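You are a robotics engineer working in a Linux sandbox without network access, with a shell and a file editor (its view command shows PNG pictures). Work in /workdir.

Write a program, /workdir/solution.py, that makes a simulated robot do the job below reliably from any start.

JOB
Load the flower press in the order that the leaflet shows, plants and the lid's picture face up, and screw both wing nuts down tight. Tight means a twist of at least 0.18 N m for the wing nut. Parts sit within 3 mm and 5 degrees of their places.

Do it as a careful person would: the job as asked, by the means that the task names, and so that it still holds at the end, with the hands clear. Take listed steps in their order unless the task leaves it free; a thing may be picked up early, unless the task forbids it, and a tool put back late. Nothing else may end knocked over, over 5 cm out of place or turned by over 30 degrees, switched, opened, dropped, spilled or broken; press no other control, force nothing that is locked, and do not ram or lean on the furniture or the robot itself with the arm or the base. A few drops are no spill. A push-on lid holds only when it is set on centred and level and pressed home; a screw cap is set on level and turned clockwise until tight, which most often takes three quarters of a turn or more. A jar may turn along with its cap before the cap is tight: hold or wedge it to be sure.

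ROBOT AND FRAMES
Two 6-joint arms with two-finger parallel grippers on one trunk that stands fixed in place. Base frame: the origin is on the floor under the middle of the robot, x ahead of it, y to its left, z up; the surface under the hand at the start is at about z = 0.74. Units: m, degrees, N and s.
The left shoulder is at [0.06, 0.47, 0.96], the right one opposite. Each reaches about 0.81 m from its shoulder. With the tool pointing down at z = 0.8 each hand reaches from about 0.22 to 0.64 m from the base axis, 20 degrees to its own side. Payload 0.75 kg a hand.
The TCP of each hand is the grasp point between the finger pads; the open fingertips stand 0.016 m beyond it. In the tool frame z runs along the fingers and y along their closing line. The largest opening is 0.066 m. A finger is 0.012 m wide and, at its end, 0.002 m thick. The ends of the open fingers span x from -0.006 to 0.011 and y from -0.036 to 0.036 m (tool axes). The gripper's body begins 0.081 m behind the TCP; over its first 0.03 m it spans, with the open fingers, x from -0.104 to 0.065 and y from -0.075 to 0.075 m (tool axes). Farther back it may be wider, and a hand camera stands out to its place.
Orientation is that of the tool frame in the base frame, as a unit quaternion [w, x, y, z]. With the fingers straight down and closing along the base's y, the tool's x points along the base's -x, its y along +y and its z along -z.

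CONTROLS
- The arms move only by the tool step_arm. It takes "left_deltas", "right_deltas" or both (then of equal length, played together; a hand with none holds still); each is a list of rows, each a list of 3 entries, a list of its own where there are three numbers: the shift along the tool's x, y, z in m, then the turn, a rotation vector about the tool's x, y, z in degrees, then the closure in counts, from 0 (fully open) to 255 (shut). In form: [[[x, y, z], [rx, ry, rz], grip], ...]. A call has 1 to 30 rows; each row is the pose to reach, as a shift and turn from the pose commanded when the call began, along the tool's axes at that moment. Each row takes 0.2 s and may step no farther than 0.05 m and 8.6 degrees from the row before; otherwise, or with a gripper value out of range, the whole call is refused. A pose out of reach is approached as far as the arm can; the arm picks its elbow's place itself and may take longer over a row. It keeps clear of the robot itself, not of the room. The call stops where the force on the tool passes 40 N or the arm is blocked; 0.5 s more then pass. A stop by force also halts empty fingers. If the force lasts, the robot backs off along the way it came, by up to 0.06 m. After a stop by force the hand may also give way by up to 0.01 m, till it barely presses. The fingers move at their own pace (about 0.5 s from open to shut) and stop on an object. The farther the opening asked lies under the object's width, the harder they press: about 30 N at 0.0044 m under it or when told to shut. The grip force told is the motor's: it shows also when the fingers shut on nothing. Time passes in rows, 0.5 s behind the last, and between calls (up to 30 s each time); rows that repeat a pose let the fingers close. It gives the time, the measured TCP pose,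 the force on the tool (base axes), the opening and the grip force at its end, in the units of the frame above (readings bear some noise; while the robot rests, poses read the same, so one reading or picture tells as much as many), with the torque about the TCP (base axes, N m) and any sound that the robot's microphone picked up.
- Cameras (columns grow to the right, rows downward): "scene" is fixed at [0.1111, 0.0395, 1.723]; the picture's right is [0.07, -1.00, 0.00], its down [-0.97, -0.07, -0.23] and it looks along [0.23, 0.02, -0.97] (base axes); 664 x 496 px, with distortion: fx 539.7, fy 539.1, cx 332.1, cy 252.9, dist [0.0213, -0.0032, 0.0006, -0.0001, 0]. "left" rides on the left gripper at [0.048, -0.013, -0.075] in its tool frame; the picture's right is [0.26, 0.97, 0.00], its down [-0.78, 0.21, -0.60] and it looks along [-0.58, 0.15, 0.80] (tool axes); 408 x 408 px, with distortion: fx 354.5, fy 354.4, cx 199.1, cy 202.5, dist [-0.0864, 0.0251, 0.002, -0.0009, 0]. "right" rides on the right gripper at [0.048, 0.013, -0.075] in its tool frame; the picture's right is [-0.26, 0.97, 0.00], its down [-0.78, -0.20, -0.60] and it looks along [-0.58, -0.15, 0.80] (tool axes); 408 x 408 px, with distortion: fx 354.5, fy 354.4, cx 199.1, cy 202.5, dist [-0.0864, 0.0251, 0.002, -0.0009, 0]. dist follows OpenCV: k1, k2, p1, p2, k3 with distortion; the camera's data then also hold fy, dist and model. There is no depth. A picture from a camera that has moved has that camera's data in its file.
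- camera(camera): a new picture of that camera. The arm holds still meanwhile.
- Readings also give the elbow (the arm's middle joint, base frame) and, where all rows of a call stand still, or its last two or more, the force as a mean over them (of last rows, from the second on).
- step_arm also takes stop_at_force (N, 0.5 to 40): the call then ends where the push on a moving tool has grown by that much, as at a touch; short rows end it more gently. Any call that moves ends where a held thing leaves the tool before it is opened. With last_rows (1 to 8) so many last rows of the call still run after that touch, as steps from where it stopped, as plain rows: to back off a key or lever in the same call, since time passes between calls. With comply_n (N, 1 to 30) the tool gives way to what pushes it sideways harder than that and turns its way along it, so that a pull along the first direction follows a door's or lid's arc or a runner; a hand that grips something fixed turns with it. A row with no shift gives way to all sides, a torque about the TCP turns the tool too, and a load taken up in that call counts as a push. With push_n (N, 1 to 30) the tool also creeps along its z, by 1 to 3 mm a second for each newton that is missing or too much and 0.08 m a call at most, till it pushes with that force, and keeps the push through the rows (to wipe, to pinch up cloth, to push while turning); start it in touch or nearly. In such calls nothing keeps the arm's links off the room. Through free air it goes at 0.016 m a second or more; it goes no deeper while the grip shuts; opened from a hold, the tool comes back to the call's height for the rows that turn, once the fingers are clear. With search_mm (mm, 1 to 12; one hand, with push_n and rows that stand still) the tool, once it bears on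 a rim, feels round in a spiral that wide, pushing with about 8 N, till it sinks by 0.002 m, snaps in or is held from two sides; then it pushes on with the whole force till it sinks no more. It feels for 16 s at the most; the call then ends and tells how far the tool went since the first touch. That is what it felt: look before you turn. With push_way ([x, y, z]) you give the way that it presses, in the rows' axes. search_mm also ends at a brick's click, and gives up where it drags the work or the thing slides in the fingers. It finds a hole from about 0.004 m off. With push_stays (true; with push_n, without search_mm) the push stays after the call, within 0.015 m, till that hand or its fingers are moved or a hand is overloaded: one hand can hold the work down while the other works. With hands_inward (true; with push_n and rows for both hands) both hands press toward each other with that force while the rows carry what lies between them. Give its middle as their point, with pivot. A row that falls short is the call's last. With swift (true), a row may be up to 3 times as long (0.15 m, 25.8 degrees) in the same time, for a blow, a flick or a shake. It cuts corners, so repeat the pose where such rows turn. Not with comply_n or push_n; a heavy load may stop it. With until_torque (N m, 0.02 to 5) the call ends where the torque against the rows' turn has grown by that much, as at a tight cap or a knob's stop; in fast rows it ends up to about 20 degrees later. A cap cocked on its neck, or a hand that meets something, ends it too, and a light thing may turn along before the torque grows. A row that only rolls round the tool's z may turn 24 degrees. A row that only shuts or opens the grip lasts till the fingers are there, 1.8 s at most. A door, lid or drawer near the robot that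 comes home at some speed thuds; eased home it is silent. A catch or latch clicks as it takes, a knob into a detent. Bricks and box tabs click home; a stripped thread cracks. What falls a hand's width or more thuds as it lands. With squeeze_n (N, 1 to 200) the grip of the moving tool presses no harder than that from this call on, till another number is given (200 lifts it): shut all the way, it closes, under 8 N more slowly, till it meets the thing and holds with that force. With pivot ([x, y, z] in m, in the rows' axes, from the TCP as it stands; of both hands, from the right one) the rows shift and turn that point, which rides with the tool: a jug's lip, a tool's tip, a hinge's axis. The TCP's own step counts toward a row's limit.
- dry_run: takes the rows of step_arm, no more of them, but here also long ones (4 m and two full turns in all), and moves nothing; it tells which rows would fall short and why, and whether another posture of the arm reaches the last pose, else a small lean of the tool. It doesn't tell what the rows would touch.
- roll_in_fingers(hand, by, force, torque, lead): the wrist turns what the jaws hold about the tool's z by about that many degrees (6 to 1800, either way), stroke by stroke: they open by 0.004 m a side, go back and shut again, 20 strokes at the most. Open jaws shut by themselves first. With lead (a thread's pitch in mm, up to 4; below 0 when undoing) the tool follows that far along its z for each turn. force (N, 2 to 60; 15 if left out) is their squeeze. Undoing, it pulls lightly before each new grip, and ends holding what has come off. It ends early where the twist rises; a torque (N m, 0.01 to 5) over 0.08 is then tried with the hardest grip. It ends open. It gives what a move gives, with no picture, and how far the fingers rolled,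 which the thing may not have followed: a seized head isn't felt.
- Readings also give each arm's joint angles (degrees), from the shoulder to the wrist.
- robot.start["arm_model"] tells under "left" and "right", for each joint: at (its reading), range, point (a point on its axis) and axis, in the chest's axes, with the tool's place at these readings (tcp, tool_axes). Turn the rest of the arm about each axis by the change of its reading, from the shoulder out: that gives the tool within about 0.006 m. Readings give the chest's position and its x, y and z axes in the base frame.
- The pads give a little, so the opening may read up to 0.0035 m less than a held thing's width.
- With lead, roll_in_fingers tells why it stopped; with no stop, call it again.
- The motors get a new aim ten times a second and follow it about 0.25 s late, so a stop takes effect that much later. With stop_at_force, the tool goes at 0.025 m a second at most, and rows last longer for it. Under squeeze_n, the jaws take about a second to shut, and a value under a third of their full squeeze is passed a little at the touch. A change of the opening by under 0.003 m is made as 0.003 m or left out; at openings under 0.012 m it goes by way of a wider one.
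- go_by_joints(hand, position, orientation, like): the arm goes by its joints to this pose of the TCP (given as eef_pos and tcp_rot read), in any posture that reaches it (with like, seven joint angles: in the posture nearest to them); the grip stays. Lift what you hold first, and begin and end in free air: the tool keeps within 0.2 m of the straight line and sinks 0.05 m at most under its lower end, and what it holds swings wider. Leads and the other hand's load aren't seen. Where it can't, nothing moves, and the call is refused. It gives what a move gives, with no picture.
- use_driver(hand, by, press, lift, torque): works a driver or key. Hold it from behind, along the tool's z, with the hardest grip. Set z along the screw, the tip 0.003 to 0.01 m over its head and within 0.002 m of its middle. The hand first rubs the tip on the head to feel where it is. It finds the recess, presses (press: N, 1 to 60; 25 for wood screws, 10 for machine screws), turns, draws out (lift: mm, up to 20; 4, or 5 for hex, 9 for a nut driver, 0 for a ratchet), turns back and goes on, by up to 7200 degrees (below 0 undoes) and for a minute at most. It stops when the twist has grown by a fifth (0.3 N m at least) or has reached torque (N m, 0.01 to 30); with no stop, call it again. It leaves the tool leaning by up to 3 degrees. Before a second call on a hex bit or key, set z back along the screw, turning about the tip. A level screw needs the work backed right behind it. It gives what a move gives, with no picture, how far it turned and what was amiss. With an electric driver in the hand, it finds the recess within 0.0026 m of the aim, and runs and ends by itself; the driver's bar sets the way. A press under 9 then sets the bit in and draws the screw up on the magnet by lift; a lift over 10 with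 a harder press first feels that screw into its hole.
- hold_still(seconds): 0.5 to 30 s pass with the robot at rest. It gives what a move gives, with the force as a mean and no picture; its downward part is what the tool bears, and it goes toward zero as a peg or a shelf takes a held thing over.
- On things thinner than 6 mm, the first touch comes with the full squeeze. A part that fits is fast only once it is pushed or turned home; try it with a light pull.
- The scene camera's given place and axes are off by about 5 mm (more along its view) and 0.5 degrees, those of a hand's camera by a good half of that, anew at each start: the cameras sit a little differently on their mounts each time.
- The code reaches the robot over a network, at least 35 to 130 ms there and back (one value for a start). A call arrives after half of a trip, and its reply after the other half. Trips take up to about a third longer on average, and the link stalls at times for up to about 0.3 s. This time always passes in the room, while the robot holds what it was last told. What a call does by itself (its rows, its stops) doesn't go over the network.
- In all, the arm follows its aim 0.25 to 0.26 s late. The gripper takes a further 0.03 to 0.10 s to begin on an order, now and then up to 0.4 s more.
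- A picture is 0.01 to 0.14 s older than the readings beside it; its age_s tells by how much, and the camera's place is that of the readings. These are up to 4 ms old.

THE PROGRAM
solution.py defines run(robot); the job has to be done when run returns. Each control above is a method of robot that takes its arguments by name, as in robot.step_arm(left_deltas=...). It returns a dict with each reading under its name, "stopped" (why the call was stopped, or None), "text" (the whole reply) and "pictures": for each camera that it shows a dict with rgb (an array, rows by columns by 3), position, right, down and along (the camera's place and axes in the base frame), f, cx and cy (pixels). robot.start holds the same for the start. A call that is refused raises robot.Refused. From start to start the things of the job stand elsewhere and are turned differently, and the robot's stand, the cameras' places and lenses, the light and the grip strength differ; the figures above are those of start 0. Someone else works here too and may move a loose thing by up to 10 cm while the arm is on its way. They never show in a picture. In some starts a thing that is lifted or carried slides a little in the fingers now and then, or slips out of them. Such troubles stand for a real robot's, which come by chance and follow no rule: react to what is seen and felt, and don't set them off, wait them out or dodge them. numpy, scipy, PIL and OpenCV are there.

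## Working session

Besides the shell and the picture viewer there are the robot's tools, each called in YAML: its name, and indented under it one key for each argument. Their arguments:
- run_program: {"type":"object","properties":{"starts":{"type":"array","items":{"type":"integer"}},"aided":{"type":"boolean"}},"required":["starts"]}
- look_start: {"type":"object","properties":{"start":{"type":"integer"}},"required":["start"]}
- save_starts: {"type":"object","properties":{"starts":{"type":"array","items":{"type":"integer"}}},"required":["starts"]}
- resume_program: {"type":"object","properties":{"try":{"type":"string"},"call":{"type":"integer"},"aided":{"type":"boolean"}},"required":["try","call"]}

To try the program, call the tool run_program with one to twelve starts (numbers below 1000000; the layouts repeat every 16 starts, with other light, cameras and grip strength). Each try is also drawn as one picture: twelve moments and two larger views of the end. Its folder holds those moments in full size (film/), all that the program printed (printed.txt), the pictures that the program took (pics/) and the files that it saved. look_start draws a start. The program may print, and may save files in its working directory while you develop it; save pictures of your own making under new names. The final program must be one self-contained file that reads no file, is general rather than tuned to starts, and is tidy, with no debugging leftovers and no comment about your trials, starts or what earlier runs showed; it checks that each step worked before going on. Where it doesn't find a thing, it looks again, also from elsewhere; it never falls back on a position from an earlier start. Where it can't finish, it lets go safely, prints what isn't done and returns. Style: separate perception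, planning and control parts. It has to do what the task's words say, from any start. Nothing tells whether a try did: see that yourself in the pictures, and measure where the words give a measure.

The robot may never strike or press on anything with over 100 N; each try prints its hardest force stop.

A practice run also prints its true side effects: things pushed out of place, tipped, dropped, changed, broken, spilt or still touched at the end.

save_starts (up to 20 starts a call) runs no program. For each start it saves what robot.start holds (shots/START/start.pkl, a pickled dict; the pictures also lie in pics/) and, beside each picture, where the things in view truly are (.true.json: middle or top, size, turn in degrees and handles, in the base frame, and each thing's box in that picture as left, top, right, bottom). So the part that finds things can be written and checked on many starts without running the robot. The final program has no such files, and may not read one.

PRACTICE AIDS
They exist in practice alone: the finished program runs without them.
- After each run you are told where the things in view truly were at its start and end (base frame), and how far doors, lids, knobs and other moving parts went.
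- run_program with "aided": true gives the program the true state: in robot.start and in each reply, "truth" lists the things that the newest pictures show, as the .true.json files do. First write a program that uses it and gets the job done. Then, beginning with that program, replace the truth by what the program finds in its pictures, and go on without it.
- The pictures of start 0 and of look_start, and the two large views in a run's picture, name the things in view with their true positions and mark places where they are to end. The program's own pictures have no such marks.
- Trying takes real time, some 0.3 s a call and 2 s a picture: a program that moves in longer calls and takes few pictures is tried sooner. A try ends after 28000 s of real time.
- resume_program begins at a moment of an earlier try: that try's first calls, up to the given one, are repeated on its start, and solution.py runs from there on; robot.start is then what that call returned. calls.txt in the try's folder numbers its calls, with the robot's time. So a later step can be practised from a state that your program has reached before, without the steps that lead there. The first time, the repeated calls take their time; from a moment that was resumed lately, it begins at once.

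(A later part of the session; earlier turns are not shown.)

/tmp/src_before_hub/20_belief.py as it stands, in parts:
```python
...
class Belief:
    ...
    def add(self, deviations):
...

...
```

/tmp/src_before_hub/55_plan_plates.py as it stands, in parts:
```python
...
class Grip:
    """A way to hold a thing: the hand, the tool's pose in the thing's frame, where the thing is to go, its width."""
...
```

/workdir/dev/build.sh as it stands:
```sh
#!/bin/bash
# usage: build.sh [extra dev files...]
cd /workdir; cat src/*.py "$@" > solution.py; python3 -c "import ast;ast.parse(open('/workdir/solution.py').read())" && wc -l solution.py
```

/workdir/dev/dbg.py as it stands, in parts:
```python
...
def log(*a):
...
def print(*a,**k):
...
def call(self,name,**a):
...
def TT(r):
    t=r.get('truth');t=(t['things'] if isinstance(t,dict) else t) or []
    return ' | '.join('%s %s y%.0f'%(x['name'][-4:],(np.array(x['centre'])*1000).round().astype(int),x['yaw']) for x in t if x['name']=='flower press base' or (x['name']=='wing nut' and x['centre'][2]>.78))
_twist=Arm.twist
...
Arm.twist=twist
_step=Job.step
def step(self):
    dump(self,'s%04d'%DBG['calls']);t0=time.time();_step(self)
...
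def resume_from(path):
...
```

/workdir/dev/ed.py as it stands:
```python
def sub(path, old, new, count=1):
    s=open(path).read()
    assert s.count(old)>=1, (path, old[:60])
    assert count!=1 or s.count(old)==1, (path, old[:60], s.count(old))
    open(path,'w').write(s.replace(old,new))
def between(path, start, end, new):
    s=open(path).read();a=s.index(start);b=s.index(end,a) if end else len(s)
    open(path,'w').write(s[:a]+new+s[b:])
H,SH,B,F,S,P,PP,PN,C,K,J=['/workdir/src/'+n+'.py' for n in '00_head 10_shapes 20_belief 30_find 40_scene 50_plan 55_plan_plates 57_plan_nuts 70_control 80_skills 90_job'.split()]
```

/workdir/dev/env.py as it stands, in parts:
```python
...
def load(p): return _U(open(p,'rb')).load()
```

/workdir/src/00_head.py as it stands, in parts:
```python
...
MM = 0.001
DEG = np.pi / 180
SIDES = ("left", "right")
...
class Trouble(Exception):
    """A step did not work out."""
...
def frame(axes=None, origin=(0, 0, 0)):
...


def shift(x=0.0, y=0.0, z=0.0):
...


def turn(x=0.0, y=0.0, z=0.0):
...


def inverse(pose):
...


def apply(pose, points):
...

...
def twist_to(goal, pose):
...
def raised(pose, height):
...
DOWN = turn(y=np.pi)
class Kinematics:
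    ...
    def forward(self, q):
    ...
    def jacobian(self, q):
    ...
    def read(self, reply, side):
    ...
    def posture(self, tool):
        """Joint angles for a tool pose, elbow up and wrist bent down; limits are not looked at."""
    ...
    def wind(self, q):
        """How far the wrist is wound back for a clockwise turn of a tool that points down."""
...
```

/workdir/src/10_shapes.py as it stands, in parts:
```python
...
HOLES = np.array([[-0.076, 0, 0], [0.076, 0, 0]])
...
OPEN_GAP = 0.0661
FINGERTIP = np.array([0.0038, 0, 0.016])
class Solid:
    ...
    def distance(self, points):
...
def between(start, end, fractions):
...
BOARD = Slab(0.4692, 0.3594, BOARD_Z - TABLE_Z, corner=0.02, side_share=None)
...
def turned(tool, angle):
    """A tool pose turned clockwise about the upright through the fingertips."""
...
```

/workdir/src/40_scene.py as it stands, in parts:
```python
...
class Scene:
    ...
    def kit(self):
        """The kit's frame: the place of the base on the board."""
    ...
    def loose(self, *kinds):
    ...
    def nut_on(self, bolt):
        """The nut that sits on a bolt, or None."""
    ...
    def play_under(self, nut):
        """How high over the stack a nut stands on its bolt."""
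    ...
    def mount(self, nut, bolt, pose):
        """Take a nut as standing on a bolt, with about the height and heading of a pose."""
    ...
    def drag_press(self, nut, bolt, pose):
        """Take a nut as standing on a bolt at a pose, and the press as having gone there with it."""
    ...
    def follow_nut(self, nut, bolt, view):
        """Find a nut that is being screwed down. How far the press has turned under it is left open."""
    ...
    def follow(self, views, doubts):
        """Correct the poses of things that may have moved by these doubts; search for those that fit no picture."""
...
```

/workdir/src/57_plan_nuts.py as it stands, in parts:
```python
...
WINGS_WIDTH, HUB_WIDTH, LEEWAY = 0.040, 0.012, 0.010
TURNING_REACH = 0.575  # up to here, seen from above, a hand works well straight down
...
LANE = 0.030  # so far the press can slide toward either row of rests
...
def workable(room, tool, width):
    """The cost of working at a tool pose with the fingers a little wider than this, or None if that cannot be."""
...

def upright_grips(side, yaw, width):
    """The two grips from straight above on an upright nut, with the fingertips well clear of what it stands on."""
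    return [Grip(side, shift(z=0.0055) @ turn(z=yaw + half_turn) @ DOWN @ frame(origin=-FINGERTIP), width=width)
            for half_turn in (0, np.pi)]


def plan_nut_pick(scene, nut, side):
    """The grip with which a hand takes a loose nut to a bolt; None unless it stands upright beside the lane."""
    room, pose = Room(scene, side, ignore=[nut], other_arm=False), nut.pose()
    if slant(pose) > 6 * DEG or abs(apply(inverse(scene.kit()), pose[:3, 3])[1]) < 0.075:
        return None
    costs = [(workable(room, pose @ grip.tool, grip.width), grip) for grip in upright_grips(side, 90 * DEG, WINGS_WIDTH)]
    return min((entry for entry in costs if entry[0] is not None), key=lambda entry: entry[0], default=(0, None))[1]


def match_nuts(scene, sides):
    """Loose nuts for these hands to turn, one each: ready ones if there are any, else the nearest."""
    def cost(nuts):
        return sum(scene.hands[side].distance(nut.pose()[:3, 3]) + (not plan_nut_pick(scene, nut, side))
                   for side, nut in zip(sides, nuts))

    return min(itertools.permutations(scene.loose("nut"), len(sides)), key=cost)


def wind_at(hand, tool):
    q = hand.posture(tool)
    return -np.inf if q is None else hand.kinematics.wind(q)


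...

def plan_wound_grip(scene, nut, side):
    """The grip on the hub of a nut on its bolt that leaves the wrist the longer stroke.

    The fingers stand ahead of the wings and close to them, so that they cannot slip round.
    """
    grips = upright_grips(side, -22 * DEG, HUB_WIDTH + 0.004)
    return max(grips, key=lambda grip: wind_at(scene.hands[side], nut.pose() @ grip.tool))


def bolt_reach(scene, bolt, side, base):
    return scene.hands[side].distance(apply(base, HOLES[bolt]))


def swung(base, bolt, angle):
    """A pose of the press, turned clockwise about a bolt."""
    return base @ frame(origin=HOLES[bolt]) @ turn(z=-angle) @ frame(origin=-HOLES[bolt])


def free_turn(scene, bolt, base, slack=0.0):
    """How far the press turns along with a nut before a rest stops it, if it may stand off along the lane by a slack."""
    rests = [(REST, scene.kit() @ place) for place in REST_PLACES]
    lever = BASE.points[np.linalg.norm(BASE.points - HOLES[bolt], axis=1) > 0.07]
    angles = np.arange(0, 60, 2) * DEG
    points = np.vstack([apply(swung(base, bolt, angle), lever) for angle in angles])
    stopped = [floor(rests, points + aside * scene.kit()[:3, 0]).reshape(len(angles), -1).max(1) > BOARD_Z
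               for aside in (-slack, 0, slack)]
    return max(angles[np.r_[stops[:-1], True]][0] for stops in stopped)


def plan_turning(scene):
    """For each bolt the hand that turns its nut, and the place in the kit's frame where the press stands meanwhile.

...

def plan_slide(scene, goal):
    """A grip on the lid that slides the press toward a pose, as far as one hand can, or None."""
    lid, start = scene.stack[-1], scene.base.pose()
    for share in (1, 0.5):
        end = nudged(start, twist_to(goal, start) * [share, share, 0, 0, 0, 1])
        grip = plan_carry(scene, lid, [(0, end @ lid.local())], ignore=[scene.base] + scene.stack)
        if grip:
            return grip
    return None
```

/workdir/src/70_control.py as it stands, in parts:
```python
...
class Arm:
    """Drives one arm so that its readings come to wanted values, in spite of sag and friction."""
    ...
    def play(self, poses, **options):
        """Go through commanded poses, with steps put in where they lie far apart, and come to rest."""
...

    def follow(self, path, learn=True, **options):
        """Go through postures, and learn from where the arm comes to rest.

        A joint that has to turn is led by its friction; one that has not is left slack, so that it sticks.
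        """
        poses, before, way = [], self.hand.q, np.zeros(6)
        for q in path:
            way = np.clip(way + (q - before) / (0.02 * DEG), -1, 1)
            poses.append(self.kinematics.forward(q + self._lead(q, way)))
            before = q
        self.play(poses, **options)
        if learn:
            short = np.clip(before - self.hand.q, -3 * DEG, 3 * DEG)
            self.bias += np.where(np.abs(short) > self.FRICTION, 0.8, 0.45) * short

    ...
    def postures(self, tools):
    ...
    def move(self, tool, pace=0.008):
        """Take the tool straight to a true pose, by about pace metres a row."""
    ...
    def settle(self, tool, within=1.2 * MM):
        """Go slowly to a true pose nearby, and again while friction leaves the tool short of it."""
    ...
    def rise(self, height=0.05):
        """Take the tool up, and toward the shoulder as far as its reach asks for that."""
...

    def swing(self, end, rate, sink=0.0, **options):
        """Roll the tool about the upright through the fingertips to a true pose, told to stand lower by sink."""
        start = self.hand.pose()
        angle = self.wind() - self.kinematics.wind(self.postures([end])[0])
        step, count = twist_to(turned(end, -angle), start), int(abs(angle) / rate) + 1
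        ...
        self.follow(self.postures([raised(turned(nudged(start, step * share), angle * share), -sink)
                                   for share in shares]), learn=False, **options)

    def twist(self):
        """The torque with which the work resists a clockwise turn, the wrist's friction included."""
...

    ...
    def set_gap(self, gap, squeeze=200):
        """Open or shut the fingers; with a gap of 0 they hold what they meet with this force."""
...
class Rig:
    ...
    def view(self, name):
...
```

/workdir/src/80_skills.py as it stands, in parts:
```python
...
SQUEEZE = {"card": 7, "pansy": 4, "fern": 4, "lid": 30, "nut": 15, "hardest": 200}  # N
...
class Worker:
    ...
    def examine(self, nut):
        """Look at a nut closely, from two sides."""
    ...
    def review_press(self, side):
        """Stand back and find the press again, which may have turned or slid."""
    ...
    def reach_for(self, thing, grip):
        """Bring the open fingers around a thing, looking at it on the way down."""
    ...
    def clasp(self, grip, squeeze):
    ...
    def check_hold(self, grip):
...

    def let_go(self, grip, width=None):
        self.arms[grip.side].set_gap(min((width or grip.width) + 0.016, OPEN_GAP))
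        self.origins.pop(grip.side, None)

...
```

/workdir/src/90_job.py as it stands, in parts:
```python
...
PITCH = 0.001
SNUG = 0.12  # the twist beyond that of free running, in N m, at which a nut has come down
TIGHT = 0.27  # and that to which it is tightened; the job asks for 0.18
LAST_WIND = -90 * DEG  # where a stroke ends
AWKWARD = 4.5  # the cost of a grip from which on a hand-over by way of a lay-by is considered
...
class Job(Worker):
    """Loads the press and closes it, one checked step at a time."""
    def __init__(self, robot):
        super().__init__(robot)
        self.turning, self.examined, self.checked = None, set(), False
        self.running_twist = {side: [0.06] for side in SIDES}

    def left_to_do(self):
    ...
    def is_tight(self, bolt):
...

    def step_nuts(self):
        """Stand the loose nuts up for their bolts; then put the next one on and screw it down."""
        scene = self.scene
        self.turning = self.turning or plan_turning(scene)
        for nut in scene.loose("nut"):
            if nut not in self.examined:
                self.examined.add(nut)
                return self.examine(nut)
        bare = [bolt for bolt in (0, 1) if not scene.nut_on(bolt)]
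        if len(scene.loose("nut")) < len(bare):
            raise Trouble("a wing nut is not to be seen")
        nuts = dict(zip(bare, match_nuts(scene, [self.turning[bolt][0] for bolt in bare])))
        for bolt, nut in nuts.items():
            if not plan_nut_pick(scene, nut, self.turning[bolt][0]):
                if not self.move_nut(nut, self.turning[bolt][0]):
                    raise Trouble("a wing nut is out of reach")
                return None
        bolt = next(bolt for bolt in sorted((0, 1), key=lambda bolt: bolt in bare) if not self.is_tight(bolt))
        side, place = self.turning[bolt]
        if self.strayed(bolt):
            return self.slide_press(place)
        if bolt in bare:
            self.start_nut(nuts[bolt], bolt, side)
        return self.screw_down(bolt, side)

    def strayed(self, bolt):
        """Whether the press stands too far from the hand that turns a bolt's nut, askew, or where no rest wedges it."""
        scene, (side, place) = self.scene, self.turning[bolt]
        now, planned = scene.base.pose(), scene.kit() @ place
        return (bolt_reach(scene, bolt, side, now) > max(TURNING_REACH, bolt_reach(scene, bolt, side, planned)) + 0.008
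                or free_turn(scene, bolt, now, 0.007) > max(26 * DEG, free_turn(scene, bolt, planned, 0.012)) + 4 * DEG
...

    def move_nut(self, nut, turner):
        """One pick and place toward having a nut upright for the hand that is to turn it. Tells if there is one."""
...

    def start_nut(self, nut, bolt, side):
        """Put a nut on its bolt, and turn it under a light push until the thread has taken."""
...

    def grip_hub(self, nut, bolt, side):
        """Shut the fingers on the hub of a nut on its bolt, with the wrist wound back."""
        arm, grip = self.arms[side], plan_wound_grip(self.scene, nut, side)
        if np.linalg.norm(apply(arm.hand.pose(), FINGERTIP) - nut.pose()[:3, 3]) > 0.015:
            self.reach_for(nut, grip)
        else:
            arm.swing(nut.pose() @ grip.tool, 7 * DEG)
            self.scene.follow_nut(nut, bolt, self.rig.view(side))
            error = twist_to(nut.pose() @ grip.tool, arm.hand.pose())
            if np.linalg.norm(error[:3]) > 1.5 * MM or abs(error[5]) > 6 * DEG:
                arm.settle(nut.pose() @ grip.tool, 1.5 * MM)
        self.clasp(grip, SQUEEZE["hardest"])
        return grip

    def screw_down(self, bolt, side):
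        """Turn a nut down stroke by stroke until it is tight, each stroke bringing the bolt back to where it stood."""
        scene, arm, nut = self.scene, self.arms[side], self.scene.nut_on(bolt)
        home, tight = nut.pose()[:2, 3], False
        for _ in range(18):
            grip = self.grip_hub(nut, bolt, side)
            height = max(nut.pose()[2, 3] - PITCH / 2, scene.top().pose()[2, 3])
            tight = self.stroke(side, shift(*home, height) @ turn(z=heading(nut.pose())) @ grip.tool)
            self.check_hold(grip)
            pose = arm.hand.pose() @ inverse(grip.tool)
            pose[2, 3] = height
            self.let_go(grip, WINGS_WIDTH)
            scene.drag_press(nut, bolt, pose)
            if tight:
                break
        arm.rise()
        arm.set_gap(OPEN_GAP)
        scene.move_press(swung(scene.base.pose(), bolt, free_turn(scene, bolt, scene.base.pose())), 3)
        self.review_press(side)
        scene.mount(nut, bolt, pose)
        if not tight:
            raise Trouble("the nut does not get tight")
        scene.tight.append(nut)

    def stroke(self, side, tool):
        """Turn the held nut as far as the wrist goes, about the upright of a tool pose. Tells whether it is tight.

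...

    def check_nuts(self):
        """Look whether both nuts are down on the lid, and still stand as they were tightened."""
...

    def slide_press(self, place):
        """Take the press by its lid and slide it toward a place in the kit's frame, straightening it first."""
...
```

```bash
cd /workdir; cp -r src /tmp/src_wedge; grep -n "BOARD_PLACE =\|^BOARD =\|^BASE =\|^REST\b\|^REST_PLACES\|def turned\|^FINGERTIP\|^HOLES" -A2 src/10_shapes.py src/00_head.py | head -50; grep -n "turner\|turning\|TURNING" src/*.py | grep -v "^src/57\|^src/90"; cat > /tmp/e.py <<'E'
exec(open('/workdir/dev/ed.py').read())
between(PN,'def upright_grips(','def plan_nut_pick(','''def upright_grips(side, yaw, width, height):
    """The two grips from straight above on an upright nut, with the fingertips at a height over its foot."""
    return [Grip(side, shift(z=height) @ turn(z=yaw + half_turn) @ DOWN @ frame(origin=-FINGERTIP), width=width)
            for half_turn in (0, np.pi)]


''')
sub(PN,'''    costs = [(workable(room, pose @ grip.tool, grip.width), grip) for grip in upright_grips(side, 90 * DEG, WINGS_WIDTH)]
''','''    costs = [(workable(room, pose @ grip.tool, grip.width), grip)
             for grip in upright_grips(side, 90 * DEG, WINGS_WIDTH, 0.0055)]
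''')
between(PN,'def match_nuts(','def wind_at(','')
between(PN,'def plan_wound_grip(','def plan_slide(','''def plan_wound_grip(scene, nut, side):
    """The grip on the hub of a nut on its bolt, from just over the lid, that leaves the wrist the longer stroke.

    The fingers stand ahead of the wings and close to them, so that they cannot slip round.
    """
    grips = upright_grips(side, -22 * DEG, HUB_WIDTH + 0.003, 0.0035 - scene.play_under(nut))
    return max(grips, key=lambda grip: wind_at(scene.hands[side], nut.pose() @ grip.tool))


def turning_side(scene):
    """The hand that turns the nuts."""
    return min(SIDES, key=lambda side: scene.hands[side].distance(scene.kit()[:3, 3]))


def out_of_bounds(scene, bolt, base):
    """How far a bolt of a press at a pose stands beyond the turning hand's reach, or beyond the board's support."""
    spot = apply(base, HOLES[bolt])
    overhang = abs(apply(inverse(scene.kit()), spot)[0]) - BOARD.points[:, 0].max() + 0.015
    return max(scene.hands[turning_side(scene)].distance(spot) - TURNING_REACH, overhang)


def plan_turning_place(scene, bolt):
    """The place in the kit's frame where the press stands for work on a bolt; if possible one that suits both bolts."""
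    def cost(place):
        own, other = (max(out_of_bounds(scene, number, scene.kit() @ place) + 0.012, 0) for number in (bolt, 1 - bolt))
        return np.linalg.norm(place[:3, 3]) + 100 * own + (other > 0)

    return min((shift(x, y) for x in np.arange(-17, 18) * 0.01 for y in (0, -LANE / 2, -LANE)), key=cost)


''')
sub(C,'''    def twist(self):''','''    def bear_on(self, push, angle=0.0, **options):
        """Push down toward a force, and roll clockwise by an angle about the upright through the fingertips.

        Only changes are added to the command, so that the push is kept up in spite of the joints' friction.
        """
        q, start = self.hand.q, self.hand.pose()
        lean = self.SAG * self.kinematics.jacobian(q)[2] * 0.7 * (push - self.push())
        lead, count = self.kinematics.posture(self.command) - q + lean, int(angle / (4 * DEG)) + 1
        path = self.postures([turned(start, angle * share) for share in np.arange(1, count + 1) / count])
        self.play([self.kinematics.forward(q + lead) for q in path + path[-1:]], **options)

    def push(self):
        return self.rig.reply[self.side + "_ft_force"][2]

    def twist(self):''')
sub(C,'''    def swing(self, end, rate, sink=0.0, **options):''','''    def swing(self, end, rate, sink=0.0):''')
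sub(C,'''for share in shares]), learn=False, **options)''','''for share in shares]), learn=False)''')
sub(C,'''    def follow(self, path, learn=True, **options):''','''    def follow(self, path, learn=True):''')
sub(C,'''        self.play(poses, **options)
        if learn:''','''        self.play(poses)
        if learn:''')
sub(J,'''SNUG = 0.12  # the twist beyond that of free running, in N m, at which a nut has come down
TIGHT = 0.27  # and that to which it is tightened; the job asks for 0.18
''','''SNUG = 0.15  # the twist beyond that of free running, in N m, at which a nut has come down
TIGHT = 0.28  # and that to which it is tightened; the job asks for 0.18
HOLD_DOWN, HOLD_FAST = 12, 20  # the push on the lid, in N, that keeps the press from turning along at these twists
''')
sub(J,'''        self.turning, self.examined, self.checked = None, set(), False
        self.running_twist = {side: [0.06] for side in SIDES}
''','''        self.examined, self.checked, self.running_twist = set(), False, [0.1]
''')
between(J,'    def step_nuts(self):','    def move_nut(','''    def step_nuts(self):
        """Stand the loose nuts up; then put them on, one by one; then tighten them."""
        scene, side = self.scene, turning_side(self.scene)
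        for nut in scene.loose("nut"):
            if nut not in self.examined:
                self.examined.add(nut)
                return self.examine(nut)
        bare = [bolt for bolt in (0, 1) if not scene.nut_on(bolt)]
        if len(scene.loose("nut")) < len(bare):
            raise Trouble("a wing nut is not to be seen")
        for nut in scene.loose("nut"):
            if not plan_nut_pick(scene, nut, side):
                if not self.move_nut(nut, side):
                    raise Trouble("a wing nut is out of reach")
                return None
        bolts = bare or [bolt for bolt in (0, 1) if not self.is_tight(bolt)]
        bolt = min(bolts, key=self.strayed)
        if self.strayed(bolt):
            return self.slide_press(plan_turning_place(scene, bolt))
        if bolt in bare:
            self.start_nut(scene.loose("nut")[0], bolt, side)
        return self.screw_down(bolt, side, 1.6 * MM if bolt in bare else -np.inf)

    def strayed(self, bolt):
        """Whether the press stands badly for work on a bolt."""
        scene = self.scene
        now, planned = scene.base.pose(), scene.kit() @ plan_turning_place(scene, bolt)
        return out_of_bounds(scene, bolt, now) > max(out_of_bounds(scene, bolt, planned) + 0.008, 0.003)

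''')
between(J,'    def grip_hub(','    def check_nuts(','''    def grip_hub(self, nut, bolt, side):
        """Set the fingertips on the lid, with the wrist wound back, and shut them on the hub of a nut."""
        arm, grip = self.arms[side], plan_wound_grip(self.scene, nut, side)
        if np.linalg.norm(apply(arm.hand.pose(), FINGERTIP) - nut.pose()[:3, 3]) > 0.015:
            self.reach_for(nut, grip)
        else:
            arm.swing(nut.pose() @ grip.tool, 7 * DEG)
            self.scene.follow_nut(nut, bolt, self.rig.view(side))
            error = twist_to(nut.pose() @ grip.tool, arm.hand.pose())
            if np.linalg.norm(error[:2]) > 1.5 * MM or abs(error[5]) > 6 * DEG:
                arm.settle(nut.pose() @ grip.tool, 1.5 * MM)
        arm.set_gap(grip.width + 0.006)
        for _ in range(5):
            if arm.push() < 0.65 * HOLD_DOWN:
                arm.bear_on(HOLD_DOWN)
        self.clasp(grip, SQUEEZE["hardest"])
        return grip

    def screw_down(self, bolt, side, play):
        """Turn a nut down stroke by stroke, until it is tight or has only some play left under it."""
        scene, arm, nut = self.scene, self.arms[side], self.scene.nut_on(bolt)
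        for _ in range(18):
            grip = self.grip_hub(nut, bolt, side)
            tight = self.stroke(arm)
            self.check_hold(grip)
            pose = arm.hand.pose() @ inverse(grip.tool)
            pose[2, 3] = nut.pose()[2, 3] - PITCH / 2
            scene.drag_press(nut, bolt, pose)
            self.let_go(grip, 0.006)
            arm.move(raised(arm.hand.pose(), 0.005), 0.003)
            arm.set_gap(WINGS_WIDTH + 0.016)
            if tight or scene.play_under(nut) < play:
                break
        else:
            raise Trouble("the nut does not get tight")
        arm.rise()
        arm.set_gap(OPEN_GAP)
        self.review_press(side)
        scene.mount(nut, bolt, pose)
        scene.tight += [nut] * tight

    def stroke(self, arm):
        """Turn the held nut as far as the wrist goes; once it resists, by small steps. Tells whether it is tight."""
        free = np.median(self.running_twist)
        try:
            while arm.twist() < free + SNUG:
                if arm.wind() < LAST_WIND + 4 * DEG:
                    self.running_twist.append(arm.twist())
                    return False
                arm.bear_on(HOLD_DOWN, min(arm.wind() - LAST_WIND, 65 * DEG), until_torque=SNUG)
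        except Stopped:
            pass
        arm.bear_on(HOLD_FAST)
        twists = [0.0]
        while arm.wind() > LAST_WIND - 50 * DEG and sum(twist > SNUG for twist in twists) < 10:
            arm.bear_on(HOLD_FAST, 2 * DEG if twists[-1] > SNUG else 5 * DEG)
            twists.append(arm.twist() - free)
            if min(twists[-2:]) > 0.8 * TIGHT and np.mean(twists[-2:]) > TIGHT:
                return True
        return False

''')
sub(K,'''    def let_go(self, grip, width=None):
        self.arms[grip.side].set_gap(min((width or grip.width) + 0.016, OPEN_GAP))''','''    def let_go(self, grip, room=0.016):
        self.arms[grip.side].set_gap(min(grip.width + room, OPEN_GAP))''')
E
python3 /tmp/e.py; sed -n '/^def turned/,/^$/p' src/10_shapes.py; grep -n "^BOARD\b" src/10_shapes.py
```

```text
src/10_shapes.py:13:HOLES = np.array([[-0.076, 0, 0], [0.076, 0, 0]])
src/10_shapes.py-14-HOLE_RADIUS = 0.0037
src/10_shapes.py-15-PLATE_LENGTH, PLATE_WIDTH = 0.180, 0.056
--
src/10_shapes.py:17:FINGERTIP = np.array([0.0038, 0, 0.016])
src/10_shapes.py-18-
src/10_shapes.py-19-
--
src/10_shapes.py:198:BOARD = Slab(0.4692, 0.3594, BOARD_Z - TABLE_Z, corner=0.02, side_share=None)
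src/10_shapes.py:199:BASE = Block(0.200, 0.064, BASE_Z - BOARD_Z)
src/10_shapes.py:200:REST = Slab(0.120, 0.028, REST_Z - BOARD_Z)
src/10_shapes.py-201-PLATES = {"card": Slab(PLATE_LENGTH, PLATE_WIDTH, 0.004, holes=True),
src/10_shapes.py-202-          "pansy": Slab(PLATE_LENGTH, PLATE_WIDTH, 0.002, holes=True, side_share=0.35),
--
src/10_shapes.py:208:BOARD_PLACE = shift(0, -0.050, BOARD_Z - BASE_Z)
src/10_shapes.py:209:REST_PLACES = [shift(x, y, REST_Z - BASE_Z) for x in (-0.115, 0.115) for y in (-0.175, -0.087, 0.085)]
src/10_shapes.py-210-BOLTS = [Solid(hole + np.r_[ring(0.0025, 6), ring(0.0025, 6, BOLT_Z - BASE_Z)]) for hole in HOLES]
src/10_shapes.py-211-LEAFLET = Solid([(x, y, z + TABLE_Z - BASE_Z) for x in (-0.21, 0.21)
--
src/10_shapes.py:232:def turned(tool, angle):
src/10_shapes.py-233-    """A tool pose turned clockwise about the upright through the fingertips."""
src/10_shapes.py-234-    pivot = frame(origin=apply(tool, FINGERTIP))
src/70_control.py:65:        """Go to postures in turn, with all joints turning evenly."""
src/70_control.py:132:        """Shift the command without turning it, which disturbs the arm least."""
def turned(tool, angle):
    """A tool pose turned clockwise about the upright through the fingertips."""
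    pivot = frame(origin=apply(tool, FINGERTIP))
    return pivot @ turn(z=-angle) @ inverse(pivot) @ tool

198:BOARD = Slab(0.4692, 0.3594, BOARD_Z - TABLE_Z, corner=0.02, side_share=None)
```

```bash
cd /workdir; export OMP_NUM_THREADS=1; cat > /tmp/e.py <<'E'
exec(open('/workdir/dev/ed.py').read())
sub(J,'''            tight = self.stroke(arm)
            self.check_hold(grip)
            pose = arm.hand.pose() @ inverse(grip.tool)
            pose[2, 3] = nut.pose()[2, 3] - PITCH / 2
''','''            wind, tight = arm.wind(), self.stroke(arm)
            self.check_hold(grip)
            pose = arm.hand.pose() @ inverse(grip.tool)
            pose[2, 3] = nut.pose()[2, 3] - PITCH * (wind - arm.wind()) / (2 * np.pi)
''')
sub('/workdir/dev/dbg.py','''    return ' | '.join('%s %s y%.0f'%(x['name'][-4:],(np.array(x['centre'])*1000).round().astype(int),x['yaw']) for x in t if x['name']=='flower press base' or (x['name']=='wing nut' and x['centre'][2]>.78))''',
'''    b=[x for x in t if x['name']=='flower press base'];mm=lambda x:(np.array(x['centre'])*1000).round().astype(int)
    if not b: return ''
    return 'base %s y%.0f '%(mm(b[0]),b[0]['yaw'])+' '.join('| nut%d z%d rel %.0f'%(x['centre'][1]<b[0]['centre'][1],mm(x)[2],(x['yaw']-b[0]['yaw'])%360) for x in t if x['name']=='wing nut' and x['centre'][2]>.78)+''.join(' | board %s y%.0f'%(mm(x)[:2],x['yaw']) for x in t if x['name']=='flower press board')''')
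sub('/workdir/dev/dbg.py','''_step=Job.step
''','''_push=Arm.bear_on
def bear_on(self,push,angle=0,**o):
    _push(self,push,angle,**o)
    if not angle: log('  bear',push,'z%.1f'%(apply(self.hand.pose(),FINGERTIP)[2]/MM),self.rig.reply[self.side+'_ft_force'],TT(self.rig.reply))
Arm.bear_on=bear_on
_step=Job.step
''')
E
python3 /tmp/e.py
cat > dev/x3.py <<'E'
resume_from('/workdir/runs/040_start24/s0717.pkl')
def run(robot):
    job=Job(robot);job.checked=False;job.running_twist=[0.1];scene=job.scene
    def wait(n):
        job.rig.view('scene')
        for i in range(n): job.rig.call('hold_still',seconds=8);log('wait',TT(job.rig.reply))
    try:
        while len(scene.tight)<2:
            n=len(scene.tight);job.step()
            if len(scene.tight)>n: wait(2 if n==0 else 8)
        for k in range(2):
            for bolt in (1,0) if k==0 else (0,1):
                scene.tight.remove(scene.nut_on(bolt));job.examine(scene.nut_on(bolt));job.screw_down(bolt,'left',-np.inf);wait(2)
            wait(5)
        job.slide_press(np.eye(4));wait(6);job.check_nuts();wait(2)
    except Exception: print(traceback.format_exc()[-900:])
E
dev/build.sh dev/dbg.py dev/x3.py
cat > /tmp/t.py <<'E'
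exec(open('/workdir/dev/env.py').read())
sc,*_=load('runs/040_start24/s0717.pkl')
print(BOARD.points[:,0].max())
for b in (0,1): print(turning_side(sc),plan_turning_place(sc,b)[:3,3],out_of_bounds(sc,b,sc.base.pose()))
k=sc.kit();a=sc.board.anchor.copy()
for xy in [(.455,.105),(.505,.155),(.505,.055),(.555,.055),(.455,.155),(.505,.205),(.505,.105),(.5,.074),(.455,.205),(.555,.205)]:
    sc.board.anchor=shift(*(np.array(xy)-k[:2,3]))@a
    print(xy,[(plan_turning_place(sc,b)[:2,3]*1000,round(out_of_bounds(sc,b,sc.kit())*1000)) for b in (0,1)])
E
python3 /tmp/t.py
```

```text
2752 solution.py
0.2346
left [-0.04 -0.03  0.  ] -0.06027742363078059
left [-0.04 -0.03  0.  ] 0.03829198509530918
(0.455, 0.105) [(array([-30., -15.]), -86), (array([-30., -15.]), 18)]
(0.505, 0.155) [(array([-30., -15.]), -70), (array([-30., -15.]), 18)]
(0.505, 0.055) [(array([-120.,  -30.]), -16), (array([-120.,  -30.]), 89)]
(0.555, 0.055) [(array([-30., -30.]), 25), (array([-170.,  -30.]), 123)]
(0.455, 0.155) [(array([0., 0.]), -114), (array([0., 0.]), -18)]
(0.505, 0.205) [(array([0., 0.]), -92), (array([0., 0.]), -14)]
(0.505, 0.105) [(array([-70., -30.]), -45), (array([-70., -30.]), 53)]
(0.5, 0.074) [(array([-90., -30.]), -31), (array([-90., -30.]), 71)]
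(0.455, 0.205) [(array([0., 0.]), -138), (array([0., 0.]), -52)]
(0.555, 0.205) [(array([-30., -30.]), -46), (array([-30., -30.]), 27)]
```

resume_program:
  try: "040_start24"
  call: 717
  aided: true

```text
start 24: the program ran to its end; ended at 2661 s after 456 calls; force stops 0; side effects: fp lid is still touched; fp nut0 is still touched; picture: runs/045_start24/film.png
truly, at the start (base frame, m): flower press base middle [0.501, 0.112, 0.769], turned -90.0 degrees; corrugated card middle [0.327, 0.229, 0.757], turned -89.0 degrees; pansy blotter middle [0.325, -0.002, 0.765], turned -91.0 degrees; corrugated card middle [0.415, 0.228, 0.757], turned -92.0 degrees; fern blotter middle [0.414, -0.003, 0.765], turned -89.0 degrees; corrugated card middle [0.587, 0.227, 0.757], turned -89.0 degrees; flower press lid middle [0.372, -0.108, 0.756], turned 29.0 degrees; wing nut middle [0.473, 0.252, 0.753], turned 78.0 degrees; wing nut middle [0.509, -0.127, 0.747], turned -146.0 degrees; flower press board middle [0.451, 0.113, 0.747], turned -90.0 degrees
truly, at the end (base frame, m): flower press base middle [0.482, 0.181, 0.769], turned -132.0 degrees; corrugated card middle [0.481, 0.18, 0.766], turned -132.0 degrees; pansy blotter middle [0.481, 0.18, 0.763], turned -132.0 degrees; corrugated card middle [0.481, 0.181, 0.76], turned -132.0 degrees; fern blotter middle [0.481, 0.181, 0.768], turned -132.0 degrees; corrugated card middle [0.481, 0.181, 0.771], turned -132.0 degrees; flower press lid middle [0.481, 0.18, 0.779], turned 48.0 degrees; wing nut middle [0.532, 0.238, 0.796], turned 51.0 degrees; wing nut middle [0.432, 0.124, 0.796], turned -169.0 degrees; flower press board middle [0.451, 0.115, 0.747], turned -91.0 degrees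; flower press leaflet middle [0.74, 0.055, 0.873], turned -90.0 degrees; giraffe leaflet middle [0.939, 0.28, 0.873], turned -90.0 degrees
)
                                                                           ~~~~~~~~~~~~~~^^^^^^^^^^^^^^^^^^^^^
  File "solution.py", line 2648, in f
    try: r=fn(self,*a,**k)
           ~~^^^^^^^^^^^^^
  File "solution.py", line 2496, in screw_down
    self.let_go(grip, 0.006)
    ~~~~~~~~~~~^^^^^^^^^^^^^
  File "solution.py", line 2205, in let_go
    self.arms[grip.side].set_gap(min(grip.width + room, OPEN_GAP))
    ~~~~~~~~~~~~~~~~~~~~~~~~~~~~^^^^^^^^^^^^^^^^^^^^^^^^^^^^^^^^^^
  File "solution.py", line 2047, in set_gap
    self.send([self.command] * 3, squeeze_n=squeeze)
    ~~~~~~~~~^^^^^^^^^^^^^^^^^^^^^^^^^^^^^^^^^^^^^^^
  File "solution.py", line 2715, in send
    try: _send(self,poses,**o)
         ~~~~~^^^^^^^^^^^^^^^^
  File "solution.py", line 1896, in send
    raise Trouble("the %s arm fell short of a pose" % self.side)
<run_path>.Trouble: the left arm fell short of a pose
```

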